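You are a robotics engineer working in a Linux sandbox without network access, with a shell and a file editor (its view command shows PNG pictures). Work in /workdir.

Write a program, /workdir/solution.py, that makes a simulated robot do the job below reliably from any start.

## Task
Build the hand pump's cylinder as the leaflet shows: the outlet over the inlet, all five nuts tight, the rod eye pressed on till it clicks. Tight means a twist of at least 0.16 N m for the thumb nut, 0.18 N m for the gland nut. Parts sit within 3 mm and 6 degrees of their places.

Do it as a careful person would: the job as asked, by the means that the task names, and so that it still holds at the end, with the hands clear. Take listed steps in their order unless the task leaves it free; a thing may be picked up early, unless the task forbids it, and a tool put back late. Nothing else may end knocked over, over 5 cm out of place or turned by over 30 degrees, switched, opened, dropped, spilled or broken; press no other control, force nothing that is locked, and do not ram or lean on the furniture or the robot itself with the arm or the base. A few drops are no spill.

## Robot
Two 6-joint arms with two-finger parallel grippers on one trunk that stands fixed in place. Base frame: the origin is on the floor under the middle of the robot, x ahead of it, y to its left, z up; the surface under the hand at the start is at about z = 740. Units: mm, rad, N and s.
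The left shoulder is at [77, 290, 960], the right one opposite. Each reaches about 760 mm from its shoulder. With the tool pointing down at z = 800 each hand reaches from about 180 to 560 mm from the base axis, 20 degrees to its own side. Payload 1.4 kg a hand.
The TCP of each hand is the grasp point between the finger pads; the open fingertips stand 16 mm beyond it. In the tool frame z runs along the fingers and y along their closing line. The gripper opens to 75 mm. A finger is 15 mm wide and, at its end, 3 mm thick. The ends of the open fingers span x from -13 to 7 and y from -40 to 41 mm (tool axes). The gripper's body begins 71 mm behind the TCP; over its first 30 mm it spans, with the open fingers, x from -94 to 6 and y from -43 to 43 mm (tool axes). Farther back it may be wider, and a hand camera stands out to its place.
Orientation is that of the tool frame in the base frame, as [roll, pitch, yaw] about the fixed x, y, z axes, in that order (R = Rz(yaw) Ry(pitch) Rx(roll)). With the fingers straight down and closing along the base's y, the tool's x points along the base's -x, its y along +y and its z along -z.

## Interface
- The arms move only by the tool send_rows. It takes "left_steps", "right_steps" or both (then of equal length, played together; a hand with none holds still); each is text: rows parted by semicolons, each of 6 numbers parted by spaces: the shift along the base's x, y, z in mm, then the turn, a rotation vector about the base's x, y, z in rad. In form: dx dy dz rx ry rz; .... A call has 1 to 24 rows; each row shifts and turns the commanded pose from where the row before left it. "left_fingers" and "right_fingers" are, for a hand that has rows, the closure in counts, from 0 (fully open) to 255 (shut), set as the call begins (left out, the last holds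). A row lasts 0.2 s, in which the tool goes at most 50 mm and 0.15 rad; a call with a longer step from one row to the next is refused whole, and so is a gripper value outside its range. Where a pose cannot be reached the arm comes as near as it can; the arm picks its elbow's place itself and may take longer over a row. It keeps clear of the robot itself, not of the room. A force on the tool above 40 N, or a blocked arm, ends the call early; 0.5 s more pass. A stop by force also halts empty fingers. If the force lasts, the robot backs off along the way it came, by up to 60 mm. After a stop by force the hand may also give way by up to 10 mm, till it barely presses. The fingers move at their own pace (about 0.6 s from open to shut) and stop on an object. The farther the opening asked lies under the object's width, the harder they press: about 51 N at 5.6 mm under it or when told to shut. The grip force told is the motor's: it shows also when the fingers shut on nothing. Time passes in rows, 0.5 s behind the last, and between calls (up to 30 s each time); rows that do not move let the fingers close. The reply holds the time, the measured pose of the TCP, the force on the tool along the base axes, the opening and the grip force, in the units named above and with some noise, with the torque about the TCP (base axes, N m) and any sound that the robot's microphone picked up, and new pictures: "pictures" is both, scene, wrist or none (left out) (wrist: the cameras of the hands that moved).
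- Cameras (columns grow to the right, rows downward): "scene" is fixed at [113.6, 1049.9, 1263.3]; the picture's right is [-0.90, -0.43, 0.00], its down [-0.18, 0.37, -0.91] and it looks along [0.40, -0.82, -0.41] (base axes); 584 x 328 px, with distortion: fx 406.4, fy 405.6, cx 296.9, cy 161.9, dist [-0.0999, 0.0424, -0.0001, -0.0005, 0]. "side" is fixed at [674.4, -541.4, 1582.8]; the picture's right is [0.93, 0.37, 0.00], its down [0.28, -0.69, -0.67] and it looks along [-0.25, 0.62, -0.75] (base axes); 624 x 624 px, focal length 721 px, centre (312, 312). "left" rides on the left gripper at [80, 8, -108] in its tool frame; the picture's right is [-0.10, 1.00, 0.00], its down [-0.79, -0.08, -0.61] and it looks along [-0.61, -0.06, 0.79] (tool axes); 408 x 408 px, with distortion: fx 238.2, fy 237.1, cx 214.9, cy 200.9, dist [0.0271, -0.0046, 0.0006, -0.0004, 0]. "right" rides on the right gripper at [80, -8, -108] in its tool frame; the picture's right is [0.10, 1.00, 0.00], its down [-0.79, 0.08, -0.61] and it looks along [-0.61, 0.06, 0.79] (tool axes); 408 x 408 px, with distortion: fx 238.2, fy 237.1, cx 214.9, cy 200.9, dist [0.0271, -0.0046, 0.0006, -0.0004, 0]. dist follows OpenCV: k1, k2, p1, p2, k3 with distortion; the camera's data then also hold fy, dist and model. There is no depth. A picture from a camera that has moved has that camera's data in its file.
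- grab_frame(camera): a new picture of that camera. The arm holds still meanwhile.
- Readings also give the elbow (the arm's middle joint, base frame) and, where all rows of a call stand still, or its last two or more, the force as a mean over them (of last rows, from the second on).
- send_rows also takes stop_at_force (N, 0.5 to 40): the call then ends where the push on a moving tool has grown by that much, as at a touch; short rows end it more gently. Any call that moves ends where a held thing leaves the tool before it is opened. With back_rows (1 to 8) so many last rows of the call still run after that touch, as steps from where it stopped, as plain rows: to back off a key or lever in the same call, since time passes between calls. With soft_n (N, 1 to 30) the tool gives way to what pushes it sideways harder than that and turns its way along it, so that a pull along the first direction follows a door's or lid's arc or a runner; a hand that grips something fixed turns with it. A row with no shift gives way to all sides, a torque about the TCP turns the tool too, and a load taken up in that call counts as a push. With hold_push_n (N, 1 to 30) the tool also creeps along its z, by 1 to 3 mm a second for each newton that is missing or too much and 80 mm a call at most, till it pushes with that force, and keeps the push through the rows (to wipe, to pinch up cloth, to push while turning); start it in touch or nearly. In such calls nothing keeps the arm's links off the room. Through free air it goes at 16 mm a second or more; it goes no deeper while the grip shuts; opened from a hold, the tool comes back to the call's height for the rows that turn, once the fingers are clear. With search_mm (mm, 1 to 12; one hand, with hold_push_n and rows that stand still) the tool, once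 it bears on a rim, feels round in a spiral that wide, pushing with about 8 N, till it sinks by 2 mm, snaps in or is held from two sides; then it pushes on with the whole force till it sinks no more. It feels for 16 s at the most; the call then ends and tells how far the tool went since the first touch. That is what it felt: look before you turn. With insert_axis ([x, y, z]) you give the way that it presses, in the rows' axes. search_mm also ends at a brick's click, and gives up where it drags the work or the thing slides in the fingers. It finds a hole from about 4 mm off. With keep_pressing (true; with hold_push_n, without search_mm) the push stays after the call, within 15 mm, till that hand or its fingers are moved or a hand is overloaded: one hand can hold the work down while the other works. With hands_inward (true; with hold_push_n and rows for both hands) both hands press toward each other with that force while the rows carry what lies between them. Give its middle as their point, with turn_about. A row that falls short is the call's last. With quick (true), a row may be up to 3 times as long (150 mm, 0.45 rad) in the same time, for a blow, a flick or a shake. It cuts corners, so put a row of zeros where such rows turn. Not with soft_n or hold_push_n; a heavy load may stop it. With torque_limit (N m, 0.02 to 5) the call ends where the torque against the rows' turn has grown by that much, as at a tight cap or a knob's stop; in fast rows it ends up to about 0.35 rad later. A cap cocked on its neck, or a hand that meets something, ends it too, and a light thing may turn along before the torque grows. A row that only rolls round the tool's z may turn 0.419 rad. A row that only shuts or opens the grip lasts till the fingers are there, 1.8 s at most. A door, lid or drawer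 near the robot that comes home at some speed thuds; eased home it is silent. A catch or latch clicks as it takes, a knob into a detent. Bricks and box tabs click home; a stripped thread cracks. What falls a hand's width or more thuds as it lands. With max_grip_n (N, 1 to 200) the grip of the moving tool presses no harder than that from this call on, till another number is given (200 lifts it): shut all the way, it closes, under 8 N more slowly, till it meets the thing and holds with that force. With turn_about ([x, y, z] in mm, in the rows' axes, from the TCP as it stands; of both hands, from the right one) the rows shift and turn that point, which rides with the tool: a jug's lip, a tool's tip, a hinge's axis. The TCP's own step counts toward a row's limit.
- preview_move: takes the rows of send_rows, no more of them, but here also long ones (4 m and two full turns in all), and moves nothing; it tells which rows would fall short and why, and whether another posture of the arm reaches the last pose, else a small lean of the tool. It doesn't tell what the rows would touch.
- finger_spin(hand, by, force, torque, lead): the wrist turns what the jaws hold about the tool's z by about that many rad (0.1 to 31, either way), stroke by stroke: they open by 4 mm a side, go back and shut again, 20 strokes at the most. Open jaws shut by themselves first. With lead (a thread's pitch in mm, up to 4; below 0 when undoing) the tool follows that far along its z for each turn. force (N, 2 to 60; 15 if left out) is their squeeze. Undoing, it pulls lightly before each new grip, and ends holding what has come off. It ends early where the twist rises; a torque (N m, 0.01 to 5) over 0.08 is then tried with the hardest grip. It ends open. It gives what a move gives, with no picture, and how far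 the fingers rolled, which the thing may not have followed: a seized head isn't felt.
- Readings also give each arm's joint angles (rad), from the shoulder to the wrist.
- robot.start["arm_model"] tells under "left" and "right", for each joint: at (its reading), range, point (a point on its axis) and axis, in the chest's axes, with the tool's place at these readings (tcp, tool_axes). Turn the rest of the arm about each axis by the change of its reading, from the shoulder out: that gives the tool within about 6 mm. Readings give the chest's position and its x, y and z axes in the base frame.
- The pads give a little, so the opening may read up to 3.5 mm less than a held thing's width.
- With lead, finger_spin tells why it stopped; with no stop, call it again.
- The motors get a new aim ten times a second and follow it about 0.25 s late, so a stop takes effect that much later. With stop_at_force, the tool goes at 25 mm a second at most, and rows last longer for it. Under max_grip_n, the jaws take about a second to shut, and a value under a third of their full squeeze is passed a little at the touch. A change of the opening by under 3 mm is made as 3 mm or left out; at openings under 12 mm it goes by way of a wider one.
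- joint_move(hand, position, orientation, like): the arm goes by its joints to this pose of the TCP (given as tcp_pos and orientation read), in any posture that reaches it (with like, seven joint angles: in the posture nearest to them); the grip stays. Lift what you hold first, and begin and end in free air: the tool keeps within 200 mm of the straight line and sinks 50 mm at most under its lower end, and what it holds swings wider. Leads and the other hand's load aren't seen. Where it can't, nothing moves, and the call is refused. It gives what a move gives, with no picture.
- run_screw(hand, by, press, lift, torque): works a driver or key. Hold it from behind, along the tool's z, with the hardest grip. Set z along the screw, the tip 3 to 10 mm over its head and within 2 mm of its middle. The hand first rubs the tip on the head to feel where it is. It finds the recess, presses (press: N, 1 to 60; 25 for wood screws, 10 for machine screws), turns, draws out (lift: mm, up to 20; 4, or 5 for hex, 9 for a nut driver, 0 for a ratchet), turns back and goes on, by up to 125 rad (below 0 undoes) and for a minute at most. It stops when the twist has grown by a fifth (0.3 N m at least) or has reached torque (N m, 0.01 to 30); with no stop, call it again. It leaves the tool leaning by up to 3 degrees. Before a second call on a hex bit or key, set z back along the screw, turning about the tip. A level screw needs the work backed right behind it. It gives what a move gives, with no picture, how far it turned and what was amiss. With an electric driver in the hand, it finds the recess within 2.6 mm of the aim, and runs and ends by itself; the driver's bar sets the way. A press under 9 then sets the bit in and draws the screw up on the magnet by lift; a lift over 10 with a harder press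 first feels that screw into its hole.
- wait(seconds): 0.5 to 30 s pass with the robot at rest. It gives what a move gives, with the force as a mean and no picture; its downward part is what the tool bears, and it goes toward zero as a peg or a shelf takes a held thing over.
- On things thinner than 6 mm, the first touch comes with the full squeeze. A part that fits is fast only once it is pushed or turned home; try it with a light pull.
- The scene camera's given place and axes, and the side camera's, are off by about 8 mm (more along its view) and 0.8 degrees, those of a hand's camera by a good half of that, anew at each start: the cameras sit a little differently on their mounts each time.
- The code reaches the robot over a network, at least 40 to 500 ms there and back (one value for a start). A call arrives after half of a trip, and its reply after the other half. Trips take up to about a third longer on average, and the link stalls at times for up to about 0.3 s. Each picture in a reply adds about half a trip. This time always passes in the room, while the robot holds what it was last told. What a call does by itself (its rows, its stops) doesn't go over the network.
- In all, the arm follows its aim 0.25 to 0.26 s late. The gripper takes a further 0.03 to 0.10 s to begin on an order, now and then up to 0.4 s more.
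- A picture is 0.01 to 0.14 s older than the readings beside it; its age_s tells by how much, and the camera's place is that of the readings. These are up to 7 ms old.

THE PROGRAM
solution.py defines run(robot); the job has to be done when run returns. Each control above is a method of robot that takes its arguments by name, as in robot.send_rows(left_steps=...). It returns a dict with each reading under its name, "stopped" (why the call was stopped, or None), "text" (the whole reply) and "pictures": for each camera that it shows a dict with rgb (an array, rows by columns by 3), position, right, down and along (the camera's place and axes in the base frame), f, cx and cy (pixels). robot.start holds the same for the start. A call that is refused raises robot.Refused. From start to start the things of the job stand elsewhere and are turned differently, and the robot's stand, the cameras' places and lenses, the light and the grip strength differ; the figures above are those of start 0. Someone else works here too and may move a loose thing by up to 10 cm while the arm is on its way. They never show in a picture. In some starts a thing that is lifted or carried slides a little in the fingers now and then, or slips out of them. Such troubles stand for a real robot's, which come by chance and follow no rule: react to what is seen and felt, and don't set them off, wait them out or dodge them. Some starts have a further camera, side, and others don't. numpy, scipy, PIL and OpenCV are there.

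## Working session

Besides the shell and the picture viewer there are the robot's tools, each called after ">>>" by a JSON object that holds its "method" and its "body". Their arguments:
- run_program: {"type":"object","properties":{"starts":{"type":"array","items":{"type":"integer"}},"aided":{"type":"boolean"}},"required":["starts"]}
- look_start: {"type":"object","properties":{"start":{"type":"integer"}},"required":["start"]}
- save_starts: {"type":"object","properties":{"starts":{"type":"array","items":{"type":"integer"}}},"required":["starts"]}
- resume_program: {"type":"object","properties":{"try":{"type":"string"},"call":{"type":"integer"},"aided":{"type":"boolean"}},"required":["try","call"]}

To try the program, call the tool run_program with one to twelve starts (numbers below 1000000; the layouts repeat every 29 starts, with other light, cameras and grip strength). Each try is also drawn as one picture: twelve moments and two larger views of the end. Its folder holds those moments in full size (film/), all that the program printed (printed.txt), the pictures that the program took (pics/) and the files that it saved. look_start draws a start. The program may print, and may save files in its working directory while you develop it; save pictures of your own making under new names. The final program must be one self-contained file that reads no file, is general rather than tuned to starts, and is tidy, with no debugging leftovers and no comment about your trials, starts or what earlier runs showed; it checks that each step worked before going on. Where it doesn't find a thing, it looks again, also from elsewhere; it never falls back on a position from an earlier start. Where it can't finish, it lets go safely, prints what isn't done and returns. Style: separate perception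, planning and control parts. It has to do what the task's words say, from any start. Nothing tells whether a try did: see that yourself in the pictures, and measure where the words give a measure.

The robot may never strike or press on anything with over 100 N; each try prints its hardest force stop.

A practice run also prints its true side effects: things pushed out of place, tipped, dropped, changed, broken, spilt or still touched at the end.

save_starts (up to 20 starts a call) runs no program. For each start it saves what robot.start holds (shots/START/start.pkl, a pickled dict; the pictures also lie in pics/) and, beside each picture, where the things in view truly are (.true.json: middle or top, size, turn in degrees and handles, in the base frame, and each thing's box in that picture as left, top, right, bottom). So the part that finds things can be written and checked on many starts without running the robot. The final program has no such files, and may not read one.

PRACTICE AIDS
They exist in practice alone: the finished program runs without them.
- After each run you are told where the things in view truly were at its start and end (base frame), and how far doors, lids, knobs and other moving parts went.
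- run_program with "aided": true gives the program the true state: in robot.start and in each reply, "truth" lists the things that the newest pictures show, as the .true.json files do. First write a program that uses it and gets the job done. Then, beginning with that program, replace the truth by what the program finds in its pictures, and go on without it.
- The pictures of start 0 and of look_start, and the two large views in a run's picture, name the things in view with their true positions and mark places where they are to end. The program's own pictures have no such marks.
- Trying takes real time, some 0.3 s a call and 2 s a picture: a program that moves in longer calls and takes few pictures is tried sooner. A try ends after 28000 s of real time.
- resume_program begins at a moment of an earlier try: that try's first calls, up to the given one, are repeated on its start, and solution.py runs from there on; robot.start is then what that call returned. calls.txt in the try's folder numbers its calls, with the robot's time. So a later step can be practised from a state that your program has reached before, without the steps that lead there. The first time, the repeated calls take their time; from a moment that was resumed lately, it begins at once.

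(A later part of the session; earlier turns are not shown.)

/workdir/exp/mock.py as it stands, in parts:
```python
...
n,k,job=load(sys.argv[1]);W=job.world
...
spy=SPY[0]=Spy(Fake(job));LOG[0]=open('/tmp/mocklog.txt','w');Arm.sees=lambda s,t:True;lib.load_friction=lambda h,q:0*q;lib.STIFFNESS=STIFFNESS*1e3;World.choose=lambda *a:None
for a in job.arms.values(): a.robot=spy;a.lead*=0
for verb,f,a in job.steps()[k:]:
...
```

```bash
cd /workdir; cat src/f_control.py src/g_hands.py
```

```text
# ======================================================================================
# Control: moving a soft arm whose joints stick
# ======================================================================================

STIFFNESS = np.array([80.0, 80.0, 80.0, 40.0, 10.0, 10.0])  # N m per rad between command and reading
SHAKE = np.array([0.009, 0.012, 0.014, 0.017, 0.018, 0.017])  # just enough to free each unloaded joint


def load_friction(hand, q):
    """By how much more each joint trails its command because of the weight that it bears."""
    return abs(gravity_torque(hand, q)) * [0, 0.15, 0.16, 0.2, 0.1, 0] / STIFFNESS


def read_pose(reply, hand):
    return pose(reply[hand + "_tcp_pos"], Rotation.from_euler("xyz", reply[hand + "_orientation"]).as_matrix())


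def row_lengths(hand, q, speed, spin):
    """How many rows each step of a joint path takes at so many mm and rad a row."""
    T = forward(hand, q)
    turns = turn_vector(axes(T[1:]) @ np.swapaxes(axes(T[:-1]), -1, -2))
    return np.maximum(norm(np.diff(origin(T), axis=0)) / speed, norm(turns) / spin)


def paced(hand, corners, speed, spin=0.125):
    """One set of joint angles a row along a path, easing out at its end."""
    q = np.vstack([np.linspace(a, b, 6, endpoint=False) for a, b in zip(corners, corners[1:])] + [corners[-1]])
    done = np.r_[0, np.cumsum(np.maximum(row_lengths(hand, q, speed, spin), norm(np.diff(q, axis=0)) / 0.2) + 1e-9)]
    left, step = [0.0], min(1.0, 2.5 / speed)
    while left[-1] + step < done[-1]:
        left.append(left[-1] + step)
        step = min(1.0, 2.5 * step)
    return np.stack([np.interp(done[-1] - np.array(left[::-1]), done, joint) for joint in q.T], -1)


class Arm:
    """Drives one arm. Each command leads the wanted joint angles by the friction learnt so far."""

    def __init__(self, robot, world, hand):
        self.robot, self.world, self.hand, self.model = robot, world, hand, world.arms[hand]
        self.lead = np.array([[-6, -8, -8, -12, -13, -13], [6, 3, 5, 12, 13, 13]]) / 1000
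        self.way, self.aim, self.view = np.ones(6), read_pose(robot.start, hand), None
        self.fits, self.heard = {}, ""
        self.take(robot.start)

    def take(self, reply):
        measured = read_pose(reply, self.hand)
        if "commanded pose is now the measured" in reply.get("text", ""):
            self.aim = measured
        q = joints_for(self.hand, measured)
        self.lag = np.nan_to_num(joints_for(self.hand, self.aim) - q)
        self.reply, self.width = reply, reply[self.hand + "_grip_width"]
        reading = Reading(q, np.tanh(self.lag / 0.005), self.width)
        self.world.note(self.hand, reading)
        if self.hand in (reply.get("pictures") or {}):
            self.view = View(self.hand, reply["pictures"][self.hand], reading)
            self.fits = self.world.observe(self.view)
        self.heard += "".join(line for line in reply.get("text", "").splitlines() if "heard" in line)

    def sees(self, thing):
        """Whether the last picture shows a thing; of the ball in its seat there is only the glint."""
        if thing.kind == "ball" and isinstance(thing.carrier, Thing):
            top = apply(thing.carrier.local, square(4, 0.5) + 40 * EZ)
            return self.world.shows(self.view, top.mean(0)) and self.view.glint(
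                self.view.pixels(self.world.camera_of(self.view), top)) > 0.05
        return is_good(self.fits.get(thing), thing.kind)

    def tool(self):
        return self.world.pose_of(self.hand)

    def joints(self):
        reading = self.world.readings[self.hand]
        return reading.joints + self.model.values[self.model.BACKLASH] * reading.slack

    def send(self, commands, opening=None, look=False, **options):
        """Sends joint commands, one a row; gives why the robot stopped, if it did."""
        commands = np.clip(commands, JOINT_LOW, JOINT_HIGH)
        commands[:, 2] = np.maximum(commands[:, 2], 0.3)
        poses, stride = [self.aim], 3 if options.get("quick") else 1
        for T in forward(self.hand, commands):
            step = motion_between(poses[-1], T)
            count = 1 + int(max(norm(step[:3]) / 49, norm(step[3:]) / 0.148) / stride)
            poses += list(nudged(poses[-1], np.arange(1, count + 1)[:, None] / count * step))
        if opening is not None:
            options[self.hand + "_fingers"] = int(np.clip(round(255 * (1 - opening / 75)), 0, 255))
        for first in range(1, len(poses), 24):
            rows, aim = [], self.aim
            for T in poses[first:first + 24]:
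                step = motion_between(aim, T)  # the robot keeps 0.1 mm and 0.01 degree of each step
                step = np.r_[step[:3].round(1), np.radians(np.degrees(step[3:]).round(2))]
                rows.append(" ".join(f"{value:.7f}" for value in step))
                aim = nudged(aim, step)
            pictures = "wrist" if look and first + 24 >= len(poses) else "none"
            reply = self.robot.send_rows(**{self.hand + "_steps": ";".join(rows)}, pictures=pictures, **options)
            self.aim = aim
            self.take(reply)
            stopped = reply["stopped"]
            if "out of reach" in reply["text"] or "force" in (stopped or ""):
                self.hold_here()
                stopped = stopped or "out of reach"
            if stopped:
                if look:
                    self.take(self.robot.send_rows(**{self.hand + "_steps": "0 0 0 0 0 0"}, pictures="wrist"))
                return stopped
        return None

    def hold_here(self):
        """Makes the measured pose the commanded one, after the robot has changed that by itself."""
        here = read_pose(self.reply, self.hand)
        with contextlib.suppress(self.robot.Refused):
            reply = self.robot.joint_move(hand=self.hand, position=list(origin(here)),
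                                          orientation=list(self.reply[self.hand + "_orientation"]))
            self.aim = here
            self.take(reply)

    def led(self, path):
        """The commands for a joint path, and how far each joint has run since it last reversed."""
        way, furthest, run, commands = self.way, self.joints(), np.zeros(6), []
        for q in path:
            ahead = (q - furthest) * way
            reverses = ahead < -0.002
            run = np.where(reverses, -ahead, run + np.maximum(ahead, 0))
            way, furthest = np.where(reverses, -way, way), np.where(reverses | (ahead > 0), q, furthest)
            lead = np.where(way > 0, self.lead[1], self.lead[0]) + way * load_friction(self.hand, q)
            commands.append(q + lead - self.model.values[self.model.BACKLASH] * way)
        self.way = way
        return np.array(commands), run

    def drive(self, path, free=True, look=False, force=0.0, **options):
        """Runs along a joint path, bearing down with a force. On a free way it learns the friction."""
        commands, run = self.led(path)
        commands -= force * jacobian(self.hand, path[-1])[2] / 1000 / STIFFNESS
        stopped = self.send(np.vstack([commands] + [commands[-1:]] * int(look)), look=look, **options)
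        side, joint = (self.way > 0).astype(int), np.arange(6)
        surprise = self.lag - self.lead[side, joint] - self.way * load_friction(self.hand, path[-1])
        if free and not stopped and abs(surprise).max() < 0.025:
            self.lead[side, joint] += 0.3 * np.clip(surprise, -0.008, 0.008) * (run > 0.012)
        elif free:  #DBG
            log("    surprise", (surprise * 1000).round(), self.reply[self.hand + "_force"])
        return stopped

    def reachable(self, poses):
        """The joint angles for a row of poses; at a joint's limit the tool leans instead."""
        q = self.model.joints(np.asarray(poses))
        for k in np.flatnonzero(joint_room(q) < 0.005):
            q[k] = self.model.nearest_joints(poses[k], q[k - 1] if k else self.joints())
        return q

    def straight(self, T):
        motion = motion_between(self.tool(), T)
        steps = np.linspace(0, 1, 2 + int(norm(motion[:3]) / 8 + norm(motion[3:]) / 0.08))
        return self.reachable(nudged(self.tool(), steps[:, None] * motion))

    def line(self, T, speed=12.0, **options):
        return self.drive(paced(self.hand, self.straight(T), speed), **options)

    def rise(self, height, speed=12.0, **options):
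        return self.line(shifted(self.tool(), height * EZ), speed, **options)

    def poise(self, T, onward, **options):
        """Comes to a pose with each joint already running the way that the move onward needs."""
        q, ahead = self.reachable([T, onward])
        ahead = ahead - q
        way = np.where(abs(ahead) > 0.006, np.sign(ahead), [1, 1, -1, 1, 1, 1])
        run_up = way * [0.013, 0.016, 0.016, 0.02, 0.024, 0.02]
        return self.drive(q - np.array([1, 1, 0.6, 0.25, 0])[:, None] * run_up, **options)

    def set_grip(self, opening, squeeze=None, look=False):
        options = {} if squeeze is None else {"max_grip_n": squeeze}
        self.send(joints_for(self.hand, self.aim)[None], opening, look, **options)

    def look(self):
        self.send(joints_for(self.hand, self.aim)[None], look=True)

    def press(self, poses, force, shake=0.0, **options):
        """Commands poses, one a row, with a force added, and shakes the joints so that they yield."""
        q = self.reachable(poses)
        push = jacobian(self.hand, q[-1])[:3].T @ force / 1000 / STIFFNESS
        swing = (-1.0) ** np.arange(len(q))[:, None] * np.minimum(1, np.arange(len(q))[::-1] / 3)[:, None]
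        self.way = np.where(push != 0, np.sign(push), self.way)
        swing = shake * swing * (SHAKE + load_friction(self.hand, q)) * [1, 1, -1, 1, 1, 1]
        return self.send(q + push + self.lead.mean(0) + swing, **options)



# ======================================================================================
# Control: looking round, taking and putting down
# ======================================================================================

# The tour of looks over the table, for the left arm: heading, reach, height, pitch, roll and lean.
TOUR = np.array([(-0.95, 290, 975, -0.25, 0, 0), (-0.95, 330, 985, 0.3, 0, 0), (-0.95, 440, 970, 0.3, -0.2, 0),
                 (-0.65, 450, 970, 0.3, 0, 0), (-0.3, 430, 970, 0.3, 0.3, 0), (-0.55, 300, 970, -0.05, -1, 0.15),
                 (-0.35, 320, 985, 0.3, 0, 0), (-0.3, 260, 970, -0.3, 0.2, -0.25), (0, 270, 975, -0.05, 1, 0),
                 (0.25, 260, 985, 0.25, 0, 0), (0.6, 235, 985, 0.1, 0.3, 0)])
OVER_ALL, OVER_SMALL = TABLE + 205, TABLE + 62  # heights of the tool that clear parts not yet found


class Lookout:
    """Moves the arms about, one at a time, to find the parts."""

    def __init__(self, robot):
        self.world = World(MOUNTS)
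        self.planner, self.finder = Planner(self.world), Finder(self.world)
        self.arms = {hand: Arm(robot, self.world, hand) for hand in SIDE}
        self.parked, self.last_seen, self.strictness = set(), None, 1.0

    def go(self, hand, q, **options):
        arm, lowest = self.arms[hand], self.lowest() if self.world.missing() else TABLE
        corners = self.planner.route(hand, arm.joints(), q, {round(arm.width), round(options.get("opening", arm.width))}, lowest)
        self.parked.discard(hand)
        stopped = arm.drive(paced(hand, corners, 38.0), **options)
        if stopped:
            raise Mishap(f"the {hand} arm was stopped on its way: {stopped}")

    def lowest(self):
        return OVER_ALL if set(LARGE) & set(self.world.missing()) else OVER_SMALL

    def park(self, hand):
        if hand not in self.parked:
            self.go(hand, self.planner.joints(hand, PARK[hand]))
            self.parked.add(hand)

    def travel(self, hand, T, **options):
        self.park(OTHER[hand])
        arm, q = self.arms[hand], self.planner.joints(hand, T)
        self.go(hand, q if joint_room(q) > 0.01 else arm.model.nearest_joints(T, np.where(np.isnan(q), arm.joints(), q)),
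                **options)

    def view_from(self, hand, q):
        self.park(OTHER[hand])
        self.go(hand, q, opening=75, look=True)
        return self.arms[hand].view

    def tour(self, scatter=0.0):
        views = []
        for hand, side in SIDE.items():
            stops = TOUR + scatter * self.planner.random.normal(0, [0.15, 25, 10, 0.15, 0.4, 0.15], TOUR.shape)
            for yaw, reach, z, pitch, roll, lean in stops * [side, 1, 1, 1, side, side]:
                ahead = about(EZ, yaw) @ EX
                T = pose(arm_base(hand) * [1, 1, 0] + reach * ahead + z * EZ, about(ahead, lean) @ tool_axes(yaw, pitch, roll))
                q = np.clip(self.planner.joints(hand, T), JOINT_LOW + 0.04, JOINT_HIGH - 0.04)
                if joint_room(q) > 0 and self.planner.clearance(hand, q, 75)[0] > 20:
                    views.append(self.view_from(hand, q))
        return views

    def views_of(self, point, count, earlier=(), hands=tuple(SIDE), lowest=None, **wishes):
        """So many views of a point from different sides; earlier ones that show it from near by count."""
        world = self.world
        views = [view for view in earlier if world.shows(view, point) and norm(origin(world.camera_of(view)) - point) < 250]
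        while len(views) < count:
            eyes = [origin(world.camera_of(view)) for view in views]
            views.append(self.view_from(*self.planner.viewpoint(point, eyes, hands, lowest or self.lowest(), **wishes)))
        return views

    def survey(self):
        """Finds the board, the table's outline, the leaflet and the parts."""
        views = [arm.view for arm in self.arms.values()]
        for scatter in (0.0, 0.5, 0.5):
            if not self.world.every("board"):
                views = views[-12:] + self.tour(scatter)
                self.finder.balance(views)
                self.finder.find_board(views)
        if not self.world.every("board"):
            raise Mishap("the parts board was not found")
        self.finder.map_table(views)
        self.identify(views)

    def identify(self, views, near=None):
        """Enters the missing parts that the views show, after a closer look at each."""
        world, finder = self.world, self.finder
        for kind in (kind for kind in LARGE if kind in world.missing()):
            for tilt in RESTS.get(kind, (0,)):
                guess = finder.guess_large(views, kind, (tilt,), near)
                log("  large", kind, tilt, guess.score, origin(guess.pose))
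                if guess.score > (0.1 if kind == "barrel" else 0.18):
                    close = self.views_of(apply(guess.pose, MIDDLE[kind]), 2, distance=260, slope=0.8)
                    thing = finder.enter(views, guess)
                    fits = finder.review(close, [thing])
                    log("    fits", [fit.quality.round(2) for fit in fits])
                    if sum(is_good(fit, kind) and fit.quality > 0.28 * (tilt > 0) for fit in fits) > (tilt > 0):
                        break
                    world.remove(thing)
        places, close = list(finder.spots(views)), []
        while places and set(world.missing()) - set(LARGE):
            last = origin(world.camera_of(close[-1])) if close else arm_base(MAIN)
            place = places.pop(int(np.argmin(norm(np.array(places[:max(1, len(world.missing()))]) - last))))
            if not finder.explained(place):
                pair = self.views_of(place, 2, close)
                close = [view for view in close[-5:] if view not in pair] + pair
                guess = finder.guess_small(pair, place)
                log("  spot", place, [(g.kind, round(g.score, 2), g.pose is not None and int(np.degrees(tilt_of(g.pose)))) for g in finder.dbg[:3]])
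                if guess.score > {"ball": 0.36, "gland nut": 0.5}.get(guess.kind, 0.39) * self.strictness:
                    self.admit(pair, guess)

    def admit(self, views, guess):
        """Enters a small part, if need be in the stead of a less sure one of its kind."""
        world = self.world
        rivals = [thing for thing in world.loose() if thing.kind == guess.kind]
        if any(norm(world.middle_of(thing) - apply(guess.pose, MIDDLE[guess.kind])) < 12 for thing in world.things):
            return
        if guess.kind not in world.missing() and rivals and min(thing.score for thing in rivals) < guess.score - 0.1:
            world.remove(min(rivals, key=lambda thing: thing.score))
        if guess.kind in world.missing():
            self.finder.enter(views, guess)

    def search(self, near=None):
        """Looks for the missing parts: round the place where one was last, then all over the table."""
        if near is not None:
            point = near * [1, 1, 0] + (TABLE + 10) * EZ
            self.identify(self.views_of(point, 3, distance=280), point)
        if self.world.missing():
            self.identify(self.tour(1.0))
        if self.world.missing():
            self.strictness = max(self.strictness - 0.1, 0.7)

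    def find_foot(self):
        """Finds the foot anew after it has moved."""
        foot = self.world.the("foot")
        for count in (2, 4):
            views = self.views_of(origin(foot.local) + 50 * EZ, count, lowest=OVER_ALL, distance=300, slope=0.7)
            guess = self.finder.guess_large(views, "foot", near=origin(foot.local))
            log("  foot", guess.score, motion_between(foot.local, guess.pose))
            if guess.score > 0.25:
                self.world.place(foot, guess.pose, [2, 2, 0.3], 0.002, 0.05)
                if any(is_good(fit, "foot") for fit in self.finder.review(views, [foot])):
                    return
        raise Mishap("the foot is not where it was")


class Hands(Lookout):
    """Takes parts, carries them and puts them down, with either arm."""

    def lose(self, thing, why):
        """Gives up what was known of a part's place."""
        self.last_seen = self.world.middle_of(thing)
        if thing.kind == "foot":
            thing.misses = 2
        else:
            self.world.remove(thing)
        raise Mishap(f"the {thing.kind} {why}")

    def descend(self, arm, goal, start, tolerance, attempts=3, look=False, slack=0.6, pause=None):
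        """Comes down to goal() from so far above, and again from there until it is near enough.

        It goes on from the height pause only if it is well on its way there.
        """
        bias = np.zeros(3)
        for attempt in range(attempts):
            stopped = arm.poise(shifted(goal(), bias + start * EZ), shifted(goal(), bias))
            for height in (pause, 0) if pause else (0,):
                stopped = stopped or arm.line(shifted(goal(), bias + height * EZ), 6.0, look=look)
                if stopped:
                    raise Mishap(f"the {arm.hand} arm was stopped on its way down: {stopped}")
                miss = origin(arm.tool()) - origin(goal()) - height * EZ
                if norm(miss[:2]) > 3:
                    break
            log("    miss", miss, height)
            near = max(norm(miss[:2]), abs(miss[2]) - slack) < tolerance * (1 + attempt / attempts)
            if near and not height or attempt == attempts - 1:
                return miss + height * EZ
            bias = np.clip(bias - miss * (0.7 if norm(miss) > 2.5 else 1 / (attempt + 2)), [-12, -12, -6], 12)
            arm.rise(start - height)

    def close_on(self, thing, grasp):
        """Comes down over a part, after seeing that it is there, and shuts the fingers on it."""
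        arm, world, grip = self.arms[grasp.hand], self.world, GRIPS[thing.kind]

        def goal():
            return thing.local @ inverse(grasp.hold)

        thing.local = grasp.start
        world.loosen(thing, [1.5, 1.5, 0])
        self.travel(grasp.hand, shifted(goal(), grasp.rise * EZ), opening=grasp.opening, look=True)
        fit = arm.fits.get(thing)
        log("  hover", thing.kind, fit and (fit.quality.round(2), fit.surprise.round(1), fit.count))
        if thing.kind != "lump" and not arm.sees(thing):
            self.lose(thing, "is not where it was")
        over = apply(thing.local, thing.surface)[:, 2].max() + 4 - apply(goal(), 16 * EZ)[2]
        pause = over if over < 24 and thing.kind not in SEALS else None
        miss = self.descend(arm, goal, max(22, (pause or 0) + 14), 1.6, 6, arm.joints()[2] < 1.1, pause=pause)
        if norm(miss) > 4:
            arm.rise(grasp.rise)
            self.lose(thing, "cannot be reached as it seemed")
        if thing.kind in SEALS and thing.local[2, 3] < world.floor_under(origin(thing.local)) + 3:
            arm.press([shifted(goal(), -0.8 * EZ)] * 5, -1.5 * EZ, 1.0)
        arm.set_grip(0, grip.squeeze)
        log("  width", arm.width)
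        if not self.holds(arm, thing.kind, 0.0):
            arm.set_grip(max(grasp.opening, arm.width + 6))
            arm.rise(grasp.rise)
            self.lose(thing, "was not gripped")

    @staticmethod
    def holds(arm, kind, squash=0.2):
        width = GRIPS[kind].width
        return 8 < arm.width < 40 if kind == "lump" else max((1 - squash) * width - 4, 0.7) < arm.width < width + 3

    def take(self, thing, grasp):
        arm, world = self.arms[grasp.hand], self.world
        self.close_on(thing, grasp)
        hold = inverse(arm.tool()) @ thing.local
        hold = pose(origin(hold), turn_between(hold[:3, 2], unit(hold[:3, 2] * [1, 0, 1])) @ axes(hold))
        hold[1, 3] = grasp.hold[1, 3]  # the pads square and centre it
        world.place(thing, hold, [0.8, 0.4, 0.7], [0.012, 0.012 + 0.05 * (tilt_of(thing.local) > 0.1)], 0.012, grasp.hand)
        arm.rise(HOVER, 8.0, look=True, free=False)
        fit = arm.fits.get(thing)
        log("  held", fit and (fit.quality.round(2), fit.surprise.round(1), fit.count), motion_between(hold, thing.local), arm.width)
        self.check_hold(arm, thing)

    def check_hold(self, arm, thing):
        if not self.holds(arm, thing.kind):
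            self.lose(thing, "slipped out of the fingers")

    def carry(self, thing, goals):
        """Brings a held part over the best of the goals; gives that goal."""
        arm = self.arms[thing.carrier]
        goal = self.planner.placing(arm.hand, thing, goals)
        self.travel(arm.hand, shifted(goal.pose, goal.rise * EZ) @ inverse(thing.local), look=True)
        self.check_hold(arm, thing)
        return goal

    def put(self, thing, goals):
        """Sets a held part down on the table, and sees that it stays there."""
        arm, world = self.arms[thing.carrier], self.world
        goal = self.carry(thing, goals)
        arm.line(shifted(goal.pose, 2 * EZ) @ inverse(thing.local), 6.0, free=False)
        arm.press([shifted(goal.pose, z * EZ) @ inverse(thing.local) for z in (1, 0.5, 0, 0, 0, 0)], -1.0 * EZ, 1.0)
        self.check_hold(arm, thing)
        rest = np.radians(min(RESTS.get(thing.kind, (0,)), key=lambda tilt: abs(np.radians(tilt) - tilt_of(goal.pose))))
        settling = about(unit(np.cross(EZ, goal.pose[:3, 2])), rest - tilt_of(goal.pose))
        landed = world.resting(thing.kind, settling @ axes(goal.pose), world.middle_of(thing))
        log("  put", motion_between(goal.pose, world.pose_of(thing)))
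        arm.set_grip(max(arm.width, GRIPS[thing.kind].width) + 10)
        world.place(thing, landed, [1.5, 1.5, 0.2], 0.002, 0.05)
        arm.rise(goal.rise, 8.0, look=True, free=False)
        if thing.kind == "lump" or not arm.sees(thing):
            self.lose(thing, "is to be looked for where it was put")

    def move(self, thing, goals=(), nested=False):
        """Takes a part that can go to the goals at once, and says so; else brings it a move nearer to that."""
        try:
            grasp, stopover = self.planner.next_move(thing, goals)
        except Mishap:
            if nested:
                raise
            return self.work_free(thing)
        log("move", thing.kind, grasp.hand, np.array(self.planner.dbg), "from", origin(thing.local), int(np.degrees(tilt_of(thing.local))), "to", stopover and origin(stopover.pose))
        self.take(thing, grasp)
        if stopover:
            self.put(thing, [stopover])
        return stopover is None

    def work_free(self, thing):
        """For a part with no square grasp: moves a neighbour away, or takes the part anyhow."""
        world, planner, middle = self.world, self.planner, self.world.middle_of(thing)
        for other in sorted(world.loose(), key=lambda other: norm(world.middle_of(other) - middle))[1:5]:
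            if np.isfinite(planner.taking_cost(thing, [other])) and np.isfinite(planner.taking_cost(other)):
                return self.move(other, nested=True)
        if thing.kind not in LARGE and thing.kind not in SEALS:
            lump = world.add("lump", pose(), 1.0, 0.0)
            for lift in (0, 3, 6):
                lump.local = pose(middle * [1, 1, 0] + (world.floor_under(middle) + lift) * EZ)
                if np.isfinite(planner.taking_cost(lump, [thing])):
                    world.remove(thing)
                    return self.move(lump, nested=True)
            world.remove(lump)
        self.lose(thing, "cannot be reached")
```

```bash
cd /workdir/exp; export OMP_NUM_THREADS=1; time python mock.py ../runs/035_start1/ck_53.pkl 2>&1 | tail -20
```

```text
[31] the foot is not where it was.
[53] the ball cannot be reached as it seemed.
[212] no ball was found.
[276] no ball was found.
[340] no ball was found.
real	1m30.751s
user	1m29.961s
sys	0m0.752s
```

```bash
cd /workdir/exp; head -40 /tmp/mocklog.txt | cut -c1-200; ls ../runs/035_start6/ | head -40
```

```text
   0 site [334.  78. 740.] ['buffer']
   0 move buffer right [2.32 0.   0.27] from [310.59   2.4  740.04] 0 to [ 346. -108.  752.]
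   1   hover buffer None
   4     miss [-0.82  0.55 -0.49] 0
   5   width 24
   6   held None [0. 0. 0. 0. 0. 0.] 24
   9   put [-0.02 -0.04 -0.02 -0.    0.   -0.  ]
  11 site [334.  78. 740.] []
  13   hover foot None
  15     miss [1.19 1.27 0.61] 0
  18     miss [0.6  0.68 0.31] 0
  19   width 5.6
  22   tow [-0.58 -0.97  3.36 -0.   -0.   -0.  ] [0, 0, 0] 5.6
  27   foot 0.0 [-333.37  -77.03 -738.41   -0.      0.      2.17]
  31   foot 0.0 [-333.37  -77.03 -738.41   -0.      0.      2.17]
  31 !! the foot is not where it was.
  31 move ball left [ 7.98 50.    1.56] from [ 264.79 -292.41  739.98] 0 to None
  32   hover ball None
  35     miss [-2.26 -0.65 -0.84] 0
  38     miss [ 3.91  1.46 -0.32] 15.23
  42     miss [-3.85 -1.35 -0.16] 0
  45     miss [3.2  1.15 0.06] 15.23
  49     miss [-3.46 -1.15 -0.06] 0
  52     miss [ 4.1   1.36 -0.02] 15.23
  53 !! the ball cannot be reached as it seemed.
  60   spot [526. -54. 752.] [('gland nut', (0.34), 86), ('gland nut', (0.32), 23), ('gland nut', (0.31), 158)]
  60   spot [ 436. -184.  752.] [('gland nut', (0.17), 9), ('gland nut', (0.16), 172), ('gland nut', (0.14), 73)]
  62   spot [ 656. -196.  752.] [('gland nut', (0.25), 19), ('eye', (0.25), 84), ('gland nut', (0.24), 160)]
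  64   spot [ 616. -142.  752.] [('gland nut', (0.32), 14), ('ball', (0.22), 0), ('gland nut', (0.21), 87)]
  66   spot [ 612. -166.  752.] [('gland nut', (0.24), 82), ('ball', (0.21), 0), ('gland nut', (0.19), 173)]
  68   spot [652. -68. 752.] [('gland nut', (0.58), 64), ('gland nut', (0.21), 14), ('gland nut', (0.2), 162)]
  68   spot [ 514. -290.  752.] [('thumb nut', (0.38), 6), ('thumb nut', (0.3), 176), ('thumb nut', (0.29), 98)]
  70   spot [ 752. -240.  752.] [('thumb nut', (0.23), 9), ('thumb nut', (0.18), 84), ('thumb nut', (0.18), 166)]
  70   spot [ 474. -220.  752.] [('gland nut', (0.12), 79), ('gland nut', (0.11), 7), ('gland nut', (0.09), 174)]
  72   spot [ 496. -152.  752.] [('gland nut', (0.32), 70), ('gland nut', (0.3), 13), ('buffer', (0.25), 27)]
  72   spot [ 512. -256.  752.] [('thumb nut', (0.4), 5), ('thumb nut', (0.32), 82), ('thumb nut', (0.3), 176)]
  72   spot [ 422. -288.  752.] [('gland nut', (0.33), 107), ('gland nut', (0.27), 69), ('thumb nut', (0.27), 86)]
  72   spot [ 522. -234.  752.] [('gland nut', (0.15), 10), ('ball', (0.12), 0), ('gland nut', (0.12), 169)]
  74   spot [ 386. -116.  752.] [(None, 0.0, False), ('gland nut', (-0.11), 3), ('gland nut', (-0.17), 89)]
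  76   spot [ 492. -184.  752.] [('gland nut', (0.35), 170), ('gland nut', (0.32), 28), ('gland nut', (0.24), 12)]
calls.txt
ck_1007.pkl
ck_1090.pkl
ck_1109.pkl
ck_1182.pkl
ck_138.pkl
ck_168.pkl
ck_195.pkl
ck_218.pkl
ck_239.pkl
ck_273.pkl
ck_301.pkl
ck_343.pkl
ck_359.pkl
ck_399.pkl
ck_419.pkl
ck_463.pkl
ck_484.pkl
ck_524.pkl
ck_65.pkl
ck_911.pkl
ck_948.pkl
ck_984.pkl
film
film.png
log.txt
pics
printed.txt
solution.py
views.pkl
```

```bash
cd /workdir; cat src/e_plan.py
```

```text
# ======================================================================================
# Planning: clearance, paths, viewpoints, grasps and the moves of parts
# ======================================================================================

MAIN = "left"  # the hand that builds; the other one hands parts on by way of the table

# How a part is taken: the point between the pads (y > 0: by its wall), its width there,
# how far the fingertips go past that point, and the squeeze. The foot is taken by a rod.
Grip = namedtuple("Grip", "point width depth squeeze")
GRIPS = {
    "foot": Grip((0, 0, 150), 5.6, 9, 60),
    "ball": Grip((0, 0, 9.3), 19, 4.5, 25),
    "barrel seal": Grip((0, 25.7, 2), 5.4, 3.0, 15),
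    "barrel": Grip((0, 0, 108), 54, 7, 45),
    "piston": Grip((0, 0, 135), 10, 10, 50),
    "disc": Grip((0, 0, 2), 38, 3.0, 12),
    "head": Grip((0, 0, 28.5), 20, 8, 60),
    "thumb nut": Grip((0, 0, 9.5), 22, 5.5, 35),
    "gland seal": Grip((0, 0, 2.5), 20, 2.5, 12),
    "gland nut": Grip((0, 0, 10), 29, 6.5, 35),
    "buffer": Grip((0, 0, 5.5), 24, 3.5, 18),
    "eye": Grip((0, 0, 8.5), 18, 6, 50),
    "lump": Grip((0, 0, 9), 32, 5, 20),
}
AZIMUTHS = np.radians(np.arange(-180, 180, 10.0))
SLANTS = np.radians([0, 10, -10, 20, -20, 30, -30, 38, 45, 50, 57, -57, 70, -70, 80, 90, -90, 110, -110, -122, -135])
STAND = [block((-200, 170), (-440, 440), (0, 862)), block((-200, 95), (-150, 150), (0, 955))] + [
    Tube(74, -200, 40, frame=pose(arm_base(hand))) for hand in SIDE]
PARK = {hand: pose(arm_base(hand) + [188, 69 * side, 10], tool_axes(0.35 * side)) for hand, side in SIDE.items()}
JOINT_MARGIN = 0.035  # kept from the limits, for the commands that lead the joints
TRAVEL_MARGIN, HOVER, LANE, MOVE_PRICE = 12.0, 32.0, 76.0, 1.5

# A pose for a part, reached from so far above. Slant prices the fingers' angle to the part's axis;
# by the angle rock the part may be tipped as it is let go.
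Goal = namedtuple("Goal", "pose rise price slant rock", defaults=(HOVER, 0.0, 0.0, 0.0))
Holds = namedtuple("Holds", "cost tools opening")  # each by slant and azimuth
Grasp = namedtuple("Grasp", "hand start hold opening rise")  # the part's pose: start as it lies, hold in the tool


class Mishap(Exception):
    """A step cannot be planned or did not work."""


def release_opening(kind):
    """How far the fingers open in the pump; with the ball they are between two rods."""
    return GRIPS[kind].width + (4 if kind == "ball" else 7)


def link_spheres(hand, q):
    """Spheres along the arm's links and round the wrist's motor, for each row of joint angles."""
    points, spins, _ = chain(hand, q)
    elbow, fore, wrist = (points[..., k, None, :] for k in (2, 3, 4))
    centres = np.concatenate([elbow + np.linspace(0, 1, 6)[:, None] * (fore - elbow), (fore + wrist) / 2,
                              wrist + np.array([[0], [50], [80]]) * SIDE[hand] * spins[..., 4, None, :]], -2)
    return centres, np.full(centres.shape[-2], 44.0)


def robot_distance(hand, centres, radii):
    """The least distance of spheres from the trunk and from the other arm, which is parked."""
    links = link_spheres(OTHER[hand], joints_for(OTHER[hand], PARK[OTHER[hand]]))[0]
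    palm = apply(PARK[OTHER[hand]], [[0, 0, -10], [-44, 0, -70], [40, 0, -115], [-44, 0, -140]])
    gaps = norm(centres[..., None, :] - np.vstack([links, palm])).min(-1) - 85
    trunk = np.min([part.distance(centres.reshape(-1, 3)) for part in STAND], 0).reshape(gaps.shape)
    return (np.minimum(gaps, trunk) - radii).min(-1)


def sweep(a, b):
    """About how far the hand goes between two sets of joint angles."""
    return abs(b - a) @ [500, 450, 400, 250, 220, 70]


def lane_distance(points, start, ends):
    """How near level points come to the lines from a start to each of the ends."""
    way, offsets = (ends - start)[..., None, :2], (points - start)[:, :2]
    length = norm(way) + 1e-6
    gone = np.clip((offsets * way).sum(-1) / length, np.minimum(25, length), length)
    return norm(offsets - way * (gone / length)[..., None])


class Paths:
    """Where an arm can be, and how it gets there. Like all planning it moves nothing."""

    def __init__(self, world):
        self.world, self.random = world, np.random.default_rng(1)

    def joints(self, hand, T):
        return self.world.arms[hand].joints(T)

    def obstacle_distance(self, points, skip):
        distance = np.min([points[:, 2] - TABLE] + [solid.distance(points) for solid in self.world.fixtures], 0)
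        x, y, z = points.T.copy()
        for thing in self.world.things:
            if thing not in skip and thing.carrier not in skip:
                T = self.world.pose_of(thing)
                extent = apply(T, thing.surface)
                low, high = extent.min(0) - 60, extent.max(0) + [60, 60, 25 + 35 * (extent[:, 2].max() > TABLE + 60)]
                near = np.flatnonzero((z < high[2]) & (x > low[0]) & (x < high[0]) & (y > low[1]) & (y < high[1]))
                if len(near):
                    local = apply(inverse(T), points[near])
                    distance[near] = np.min([distance[near]] + [s.distance(local) for s in thing.shapes], 0)
        return distance

    def clearance(self, hand, q, width, skip=(), carried=None):
        """For each row of joint angles, how far hand, arm and carried points stay from all else.

        The fingertips may come close to what lies under them.
        """
        q = np.atleast_2d(q)
        if len(q) > 100:
            return np.concatenate([self.clearance(hand, half, width, skip, carried) for half in np.array_split(q, 2)])
        if not len(q):
            return np.zeros(0)
        spheres, tools = hand_spheres(hand, round(width)), self.world.arms[hand].tool(q)
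        skip = list(skip) + self.world.held_by(hand)
        if carried is not None:
            spheres = np.vstack([spheres, np.c_[carried, np.zeros(len(carried))]])
        links, link_radii = link_spheres(hand, q)
        centres = np.concatenate([apply(tools, spheres[:, :3]), links], 1)
        radii = np.r_[spheres[:, 3], link_radii]
        gaps = self.obstacle_distance(centres.reshape(-1, 3), skip).reshape(len(q), -1) - radii
        tips = np.flatnonzero(spheres[:, 2] > 5)
        raised = self.obstacle_distance(centres[:, tips].reshape(-1, 3) + 9 * EZ, skip).reshape(len(q), -1)
        gaps[:, tips] = np.where(gaps[:, tips] > 0.2, raised, gaps[:, tips] - 0.2)
        coarse = np.r_[0, np.flatnonzero(radii > 15), np.flatnonzero(radii == 6)[::5]]
        return np.minimum(gaps.min(1), robot_distance(hand, centres[:, coarse], radii[coarse]))

    def route(self, hand, start, goal, widths, lowest=TABLE):
        """Joint angles to pass through, clear of everything at each of the openings; loads stay over the table."""
        held, model = self.world.held_by(hand), self.world.arms[hand]
        carried = apply(held[0].local, held[0].surface) if held else None

        def clearance(q):
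            return np.min([self.clearance(hand, q, width, carried=carried) for width in widths], 0)

        ends = np.minimum(clearance([start, goal]) - 1, TRAVEL_MARGIN)
        lowest = min(lowest, model.tool(np.array([start, goal]))[:, 2, 3].min()) - 8

        def is_clear(a, b):
            q = a + np.linspace(0, 1, 2 + int(sweep(a, b) / 18))[:, None] * (b - a)
            needed = np.minimum(np.minimum(ends[0] + 0.05 * sweep(start, q), ends[1] + 0.05 * sweep(goal, q)),
                                TRAVEL_MARGIN)
            return (model.tool(q)[:, 2, 3] > lowest).all() and (clearance(q) >= needed).all()

        nodes, known = np.array([start, goal]), {}
        for scatter in (0.0, 0.12, 0.25, 0.4, 0.6):
            if scatter:
                t = self.random.choice([0, 0, 0.3, 0.5, 0.7, 1, 1], (80, 1))
                new = start + t * (goal - start) + scatter * self.random.normal([0, -0.8, 0, 0, 0, 0], 0.7, (80, 6))
                new = np.vstack([self.joints(hand, shifted(model.tool(nodes[:2]), 250 * scatter * EZ)), new])
                new = new[joint_room(new) > JOINT_MARGIN]
                if held and scatter < 0.5:
                    new = new[self.world.room_at(origin(model.tool(new))) > 30]
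                nodes = np.vstack([nodes, new[clearance(new) > TRAVEL_MARGIN + 4][:20]])
            lengths = sweep(nodes[:, None], nodes[None]) + 40
            for _ in range(70):
                for (i, j), clear in known.items():
                    lengths[i, j] = lengths[j, i] = lengths[i, j] if clear else np.inf
                before = shortest_path(lengths, indices=1, return_predecessors=True)[1]
                if before[0] < 0:
                    break
                order = [0]
                while order[-1] != 1:
                    order.append(before[order[-1]])
                for leg in zip(order, order[1:]):
                    if leg not in known:
                        known[leg] = is_clear(*nodes[list(leg)])
                    if not known[leg]:
                        break
                else:
                    return nodes[order]
        raise Mishap(f"no clear path for the {hand} arm")

    def viewpoint(self, point, eyes, hands, lowest, slope=0.6, distance=200.0):
        """The hand and joint angles for a look at a point: at about this slope, and not from where the eyes were."""
        turns = np.array(list(itertools.product(np.arange(-1.6, 1.7, 0.4), np.arange(-0.6, 1.0, 0.2), (-0.4, 0, 0.4))))
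        spots = np.array([[30, 0, 60], [20, 0, 100], [5, 0, 140], [-50, 0, 130], [-20, 0, 200], [-90, 0, 200],
                          [-60, 0, 280], [-170, 0, 260]], float)  # where the point lies in the tool frame
        options = []
        for hand in hands:
            yaw = heading(hand, point)
            R = about(about(EZ, yaw) @ EX, turns[:, 2]) @ tool_axes(yaw, turns[:, 1], turns[:, 0])
            tools = (pose(point, R)[:, None] @ pose(-spots)).reshape(-1, 4, 4)
            q, rays = self.joints(hand, tools), origin(tools @ self.world.arms[hand].mount()) - point
            cost = (abs(norm(rays) - distance) / 70 + 2.5 * abs(np.arccos(unit(rays)[:, 2]) - slope)
                    + sweep(self.world.readings[hand].joints, q) / 700
                    + sum(3 * np.exp(-(norm(unit(rays) - unit(eye - point)) / 0.45) ** 2) for eye in eyes))
            able = (joint_room(q) > JOINT_MARGIN) & (tools[:, 2, 3] > lowest) & (rays[:, 2] + point[2] > lowest)
            options += [(cost[i], hand, q[i], point + rays[i]) for i in np.flatnonzero(able)]
        hidden = []
        for _, hand, q, eye in sorted(options, key=lambda option: option[0])[:400]:
            if self.clearance(hand, q, 75)[0] > 20:
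                if not self.world.screened(point, eye):
                    return hand, q
                hidden.append((hand, q))
        if hidden:
            return hidden[0]
        raise Mishap("no place to look from")


class Planner(Paths):
    """Which part goes where next, and how it is held."""

    def __init__(self, world):
        super().__init__(world)
        self.site = None  # where the foot is still to go

    def columns(self, hand, tools, rise):
        """The joint angles on the way straight down to each tool pose, and the cost of these postures."""
        q = self.joints(hand, shifted(tools[..., None, :, :], np.array([0, 0.15, 0.45, 1])[:, None] * rise * EZ))
        room = joint_room(q).min(-1)
        cost = 3 * np.exp(-abs(room) / 0.06) + 0.6 * abs(q[..., 0, 4] - np.pi / 2) + 0.2 * abs(q[..., 0, 5])
        return q, np.where(room > JOINT_MARGIN, cost + 10 * np.maximum(0.9 - q[..., 0, 2], 0), np.inf)

    def crowding(self, hand, q, width, skip):
        """The cost of how near each such way down comes to other things."""
        gap = self.clearance(hand, q[:, 0], width, skip)
        for level in range(1, q.shape[1]):
            gap[gap > 1.5] = np.minimum(gap[gap > 1.5], self.clearance(hand, q[gap > 1.5, level], width, skip))
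        return np.where(gap > 1.5, 6 * np.exp(-abs(gap) / 3.5), np.inf)

    def holds(self, hand, kind, goal, skip):
        """The ways to hold a part that is at a goal. Of a round part only the best at each slant is sought."""
        grip, T = GRIPS[kind], goal.pose
        level = np.arctan2(T[2, 1], T[2, 0]) if abs(T[2, 2]) < 0.99 else 0.0
        azimuth, slant = np.meshgrid(AZIMUTHS + level, SLANTS)
        R, points = axes(T) @ tool_axes(azimuth, slant), apply(T, about(EZ, azimuth) @ np.array(grip.point, float))
        pitch = np.arctan2(-R[..., 2, 0], -R[..., 2, 2])
        R = R @ about(EY, np.clip(pitch - np.clip(pitch, -0.52, 0.77), -goal.rock, goal.rock))
        down = np.maximum(-R[..., 2, 2], 0.01)
        along = -0.5 - np.clip(R[..., 2, 0] / 0.5, -1, 1) * (4 if grip.depth < 4 else 1.5)
        corner = np.minimum(*((x - along) * R[..., 2, 0] for x in FINGER[0, 1:3]))
        floor = T[2, 3] + HEAD_PLATE if kind == "head" else self.world.floor_under(points)
        depth = np.minimum(grip.depth, (points[..., 2] + corner - floor - 0.8) / down)
        tools = pose(points, R) @ pose(np.stack([-along, 0 * along, depth - 16], -1))
        q, posture = self.columns(hand, tools, goal.rise)
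        posture += 0.8 * (1 - down) + 3 * abs(R[..., 2, 1]) + goal.slant * slant ** 2
        lowest = (apply(tools, [[83, 0, -116], [-88, 0, -55], [-58, 0, -40]])[..., 2] - [22, 9, 6]).min(-1)
        pending = np.isfinite(posture) & (down > 0.1) & (abs(R[..., 2, 1]) < 0.36) & (depth > 0) & (lowest > TABLE)
        cost, opening, batch = np.full(posture.shape, np.inf), np.zeros(posture.shape), 1
        while pending.any():
            now = pending & (np.argsort(np.argsort(np.where(pending, posture, np.inf))) < batch)
            pending &= ~now
            for spare, price in ((20, 0.0), (14, 0.3), (7, 1.0))[kind in SEALS:]:
                now &= cost > posture + price
                new = posture[now] + price + self.crowding(hand, q[now], grip.width + spare, skip)
                opening[now] = np.where(new < cost[now], grip.width + spare, opening[now])
                cost[now] = np.minimum(new, cost[now])
            if kind not in KEYED:
                pending &= posture < cost.min(1, keepdims=True) - 0.5
            batch *= 4
        return Holds(cost, tools, opening)

    def resting_goal(self, kind, T, price=0.0, rock=0.0):
        """A pose on the table, reached from above the part's top."""
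        top = apply(T, SURFACE[kind])[:, 2].max() - apply(T, GRIPS[kind].point)[2]
        return Goal(T, max(HOVER, top + GRIPS[kind].depth + 14), price, rock=rock * (kind not in LARGE))

    def free_places(self, thing, hand, radius, count, reach=390):
        """Places for a part, clear of all else and of the foot's way, that suit this hand and the main one."""
        world, places = self.world, GRID[::6, ::6].reshape(-1, 3)
        others = np.vstack([apply(world.pose_of(other), other.surface) for other in world.things
                            if other is not thing and other.kind != "board"] + [world.rack()]
                           + [solid.surface(10.0) for solid in world.fixtures])
        foot = origin(world.the("foot").local)
        pump = foot if self.site is None else self.site
        gap = np.min([KDTree(others[:, :2]).query(places[:, :2])[0], abs(world.off_board(places)) + 8,
                      world.room_at(places) - 20, lane_distance(places, foot, pump) - LANE], 0) - radius
        tall = KDTree(np.vstack([others[others[:, 2] > TABLE + 60], pump + ROD_PLACES])[:, :2]).query(places[:, :2])[0]
        shadow = lane_distance(pump[None], arm_base(MAIN), places)[:, 0]
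        cost = (sum(((reach_of(name, places) - reach) / 90) ** 2 for name in {hand, MAIN})
                + 3 * np.exp(-abs(gap) / 20) + 10 * np.exp(-tall / 45) + 6 * np.exp(-shadow / 50)
                + 2 * np.exp((250 - places[:, 0]) / 30) + norm(places - world.middle_of(thing)) / 500)
        cost[gap < 15], found = np.inf, []
        while len(found) < count and np.isfinite(cost.min()):
            found.append(places[cost.argmin()])
            cost[norm(places - found[-1]) < 55] = np.inf
        return found

    def stopovers(self, thing, hands, tilt):
        """Goals on the table for a part with its axis at this angle, in degrees, to the vertical."""
        kind, lying = thing.kind, 0 < tilt < 180
        turns = np.arange(0, 360, 45 if lying else 90 if kind in KEYED else 360)
        radius = norm((SURFACE[kind] - MIDDLE[kind]) * [1, 1, lying]).max()
        places = [place for hand in hands for reach in ((440, 520) if tilt else (390,))
                  for place in self.free_places(thing, hand, radius, 1 if lying else 2 if kind in KEYED else 4, reach)]
        return [self.resting_goal(kind, self.world.resting(kind, R, place), tilt / 30, 0.22) for place in places
                for R in about(EZ, np.radians(turns)) @ about(EY, np.radians(tilt))]

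    def refuges(self, thing, hand):
        """Goals for putting a held part down: as it can rest, or else as it is turned now."""
        R = axes(self.world.pose_of(thing))
        return [goal for tilt in RESTS.get(thing.kind, (0,)) for goal in self.stopovers(thing, [hand], tilt)] + [
            self.resting_goal(thing.kind, self.world.resting(thing.kind, R, place), 20.0)
            for place in self.free_places(thing, hand, norm(thing.surface - MIDDLE[thing.kind]).max(), 3)]

    def next_move(self, thing, goals=(), skip=()):
        """The first move on the cheapest way to the goals, or, without goals, out of the way.

        Gives the grasp, and the stopover on the table if the part cannot go there at once.
        """
        kind, T, skip = thing.kind, self.world.pose_of(thing), [thing, *skip]
        flipped = T @ pose(2 * MIDDLE[kind], about(EX, np.pi))
        starts = [self.resting_goal(kind, S) for S in [T] + [flipped] * int(kind in TWO_WAY and tilt_of(T) > 0.5)]
        nodes, holds, costs = [], [], []

        def include(new, hands):
            for node in new:
                nodes.append(node)
                holds.append({hand: self.holds(hand, kind, node, skip) for hand in hands})
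                cost = np.array([holds[-1][hand].cost if hand in hands else holds[-1][MAIN].cost + np.inf for hand in SIDE])
                if kind == "ball" and new is goals:
                    cost[:] = cost.min((1, 2), keepdims=True)
                costs.append(cost if kind in KEYED else cost.min(2, keepdims=True))

        include(starts, SIDE)
        include(goals, [MAIN])
        takers = [hand for hand in SIDE if any(np.isfinite(found[hand].cost).any() for found in holds[:len(starts)])]
        best, fixed = (np.inf,), len(nodes)
        for stage, tilt in enumerate((None,) + RESTS.get(kind, (0,)) if takers else ()):
            if tilt is not None:
                include(self.stopovers(thing, takers, tilt), {MAIN, *takers})
            flat = np.array(costs).reshape(len(nodes), -1)
            legs = np.array([(row + flat).min(1) for row in flat]) + MOVE_PRICE * (2 if kind == "ball" else 1)
            to_go = np.array([node.price + (0 if goals else found[MAIN].cost.min()) for node, found in zip(nodes, holds)])
            to_go[:len(starts)] = to_go[fixed if goals else len(nodes):] = np.inf
            for _ in range(3 if goals else 0):
                to_go[fixed:] = np.minimum(to_go, (legs + to_go).min(1))[fixed:]
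            total = (legs + to_go)[:len(starts)]
            best = total.min(), *np.unravel_index(total.argmin(), total.shape)
            if best[0] < 4.5 + 7 * stage:
                break
        if not np.isfinite(best[0]):
            raise Mishap(f"no way to move the {kind}")
        _, start, end = best
        both = np.array([holds[start][hand].cost for hand in SIDE]) + costs[end]
        side, *way = np.unravel_index(both.argmin(), both.shape)
        hand, way = list(SIDE)[side], tuple(way)
        found, S = holds[start][hand], starts[start].pose
        self.dbg = best[0], np.degrees(SLANTS[way[0]]), found.cost[way]
        grasp = Grasp(hand, S, inverse(found.tools[way]) @ S, found.opening[way], starts[start].rise)
        return grasp, nodes[end] if end >= fixed else None

    def placing(self, hand, thing, goals):
        """The best of the goals for a part as it is held now, turned and tipped as suits the arm."""
        kind, best = thing.kind, (np.inf, None)
        for goal in goals:
            spins = np.zeros(1) if kind in KEYED or 0.5 < tilt_of(goal.pose) < 2.6 else np.radians(np.arange(0, 360, 5))
            rolls = np.zeros(1) if kind in KEYED or len(spins) > 1 else AZIMUTHS
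            level = pose(origin(goal.pose), about(EZ, spins) @ axes(goal.pose) @ about(EZ, rolls))
            for share in (0, 1, -1, 0.85, -0.85, 0.5, -0.5) if goal.rock else (0,):
                price = goal.price + 0.7 * abs(share)
                if price < best[0]:
                    poses = level @ pose(MIDDLE[kind], about(thing.local[1, :3], share * goal.rock)) @ pose(-MIDDLE[kind])
                    cost = price + self.placing_cost(hand, thing, poses @ inverse(thing.local), goal.rise)
                    if cost.min() < best[0]:
                        best = cost.min(), goal._replace(pose=poses[cost.argmin()])
        if best[1] is None:
            raise Mishap(f"the {kind} cannot be placed as it is held")
        self.dbg = best[0]
        return best[1]

    def placing_cost(self, hand, thing, tools, rise):
        """The cost of coming down to each tool pose with a part, or as near to it as the fingertips allow."""
        tips = apply(tools, [[FINGER[0, 1], 0, 16], [FINGER[0, 2], 0, 16]])
        lift = np.maximum(3, 2 + (self.world.floor_under(tips) - tips[..., 2]).max(-1))
        q, cost = self.columns(hand, shifted(tools, lift[:, None] * EZ), rise - 3)
        able, widths = np.isfinite(cost), (GRIPS[thing.kind].width - 2, release_opening(thing.kind))
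        cost[able] += np.maximum(*(self.crowding(hand, q[able], width, [thing]) for width in widths))
        return cost

    def taking_cost(self, thing, skip=()):
        goal = self.resting_goal(thing.kind, self.world.pose_of(thing))
        return min(self.holds(hand, thing.kind, goal, [thing, *skip]).cost.min() for hand in SIDE)

    def site_cost(self, places):
        """How ill a place suits the building: it must be on the table, and the arm must reach high over it."""
        r, room = reach_of(MAIN, places), self.world.room_at(places)
        cost = (((r - 315) / 30) ** 4 + (np.maximum(85 - room, 0) / 16) ** 2 + 3 * np.exp((250 - places[..., 0]) / 15)
                + 3 * np.maximum(-0.45 - heading(MAIN, places), 0))
        return np.where((room > 38) & (r < 385), cost, np.inf)

    def choose_site(self):
        """Sets where the foot is to go, if anywhere; gives the parts in its way, the easiest first."""
        world, start = self.world, origin(self.world.the("foot").local)
        places = GRID[::3, ::3].reshape(-1, 3)
        places = places[self.site_cost(places) < 40]
        lanes = start + np.linspace(0.3, 1, 8)[:, None, None] * (places - start)
        places = places[(world.off_board(lanes) > LANE).all(0)]
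        cost, blocked, prices = self.site_cost(places) + norm(places - start) / 100 + 4, {}, {}
        for solid in world.fixtures:
            cost[solid.distance(places) < 150] = np.inf
        for thing in world.loose():
            points = apply(thing.local, thing.surface)
            shadow = places + 45 * unit((places - arm_base(MAIN)) * [1, 1, 0])
            blocked[thing] = ((lane_distance(points, start, places).min(1) < LANE)
                              | (norm((shadow - world.middle_of(thing))[:, :2]) < 105))
            if blocked[thing].any():
                prices[thing] = min(self.taking_cost(thing), 25) + (4 if thing.kind in LARGE else 2.5)
                cost += prices[thing] * blocked[thing]
        if not len(places) or cost.min() >= self.site_cost(start):
            self.site = None
            return []
        self.site = places[cost.argmin()]
        return sorted((thing for thing in blocked if blocked[thing][cost.argmin()]), key=prices.get)

    def towing_grasp(self):
        """The grasp of a leading rod by which the foot is drawn to its site."""
        foot, best = self.world.the("foot"), (np.inf, None)
        way = (self.site - origin(foot.local)) * [1, 1, 0]
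        for place in ROD_PLACES:
            trailing = 1 - unit(axes(foot.local) @ place) @ unit(way)
            if trailing < 0.9:
                rod = foot.local @ pose(place)
                here = self.holds(MAIN, "foot", Goal(rod, 42.0, slant=1.5), [])
                cost = here.cost + self.holds(MAIN, "foot", Goal(shifted(rod, way), 42.0), [foot]).cost + 6 * trailing
                at = np.unravel_index(cost.argmin(), cost.shape)
                if cost[at] < best[0]:
                    self.dbg = cost[at], np.degrees(SLANTS[at[0]]), trailing
                    best = cost[at], Grasp(MAIN, foot.local, inverse(here.tools[at]) @ foot.local, here.opening[at], 42.0)
        if best[1] is None:
            raise Mishap("no way to move the foot")
        return best[1]

    def seat_goals(self, kind, place):
        """Where a part may be let go in the pump; one that is dropped in goes as low as the rods allow."""
        seat, foot = SEATS[kind], self.world.the("foot").local
        heights = np.linspace(seat.release, 140, 6) if kind in DROPPED else [seat.release]
        return [Goal(foot @ pose(place + z * EZ), seat.above - z, (z - seat.release) / 6, seat.slant, 0.95 * (kind == "ball"))
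                for z in heights]
```

```bash
cd /workdir/exp; export OMP_NUM_THREADS=1; python - <<'E'
s=open('mock.py').read()
s=s.replace("for a in job.arms.values(): a.robot=spy;a.lead*=0","Lookout.find_foot=lambda s:None\nfor a in job.arms.values(): a.robot=spy;a.lead*=0;a.model.values[a.model.BACKLASH]=0")
open('mock.py','w').write(s)
E
time python mock.py ../runs/035_start1/ck_53.pkl 2>&1 | tail -20
```

```text
fit ball 34 73; fit barrel seal 45 97; fit barrel 73 151; fit piston 92 190; fit disc 108 220; fit head 130 263; fit thumb nut 147 292; run down thumb nut 164 329; fit thumb nut 194 388; run down thumb nut 211 423; fit thumb nut 241 483; run down thumb nut 258 519; fit thumb nut 288 579; run down thumb nut 305 615; tighten thumb nut 393 804; fit gland seal 410 836; fit gland nut 439 896; run down gland nut 452 925; tighten gland nut 483 987; fit buffer 500 1019; [512] the lump is to be looked for where it was put.
[711] no eye was found.
[793] no eye was found.
[874] no eye was found.
[951] no eye was found.
real	2m32.173s
user	2m30.994s
sys	0m1.152s
```

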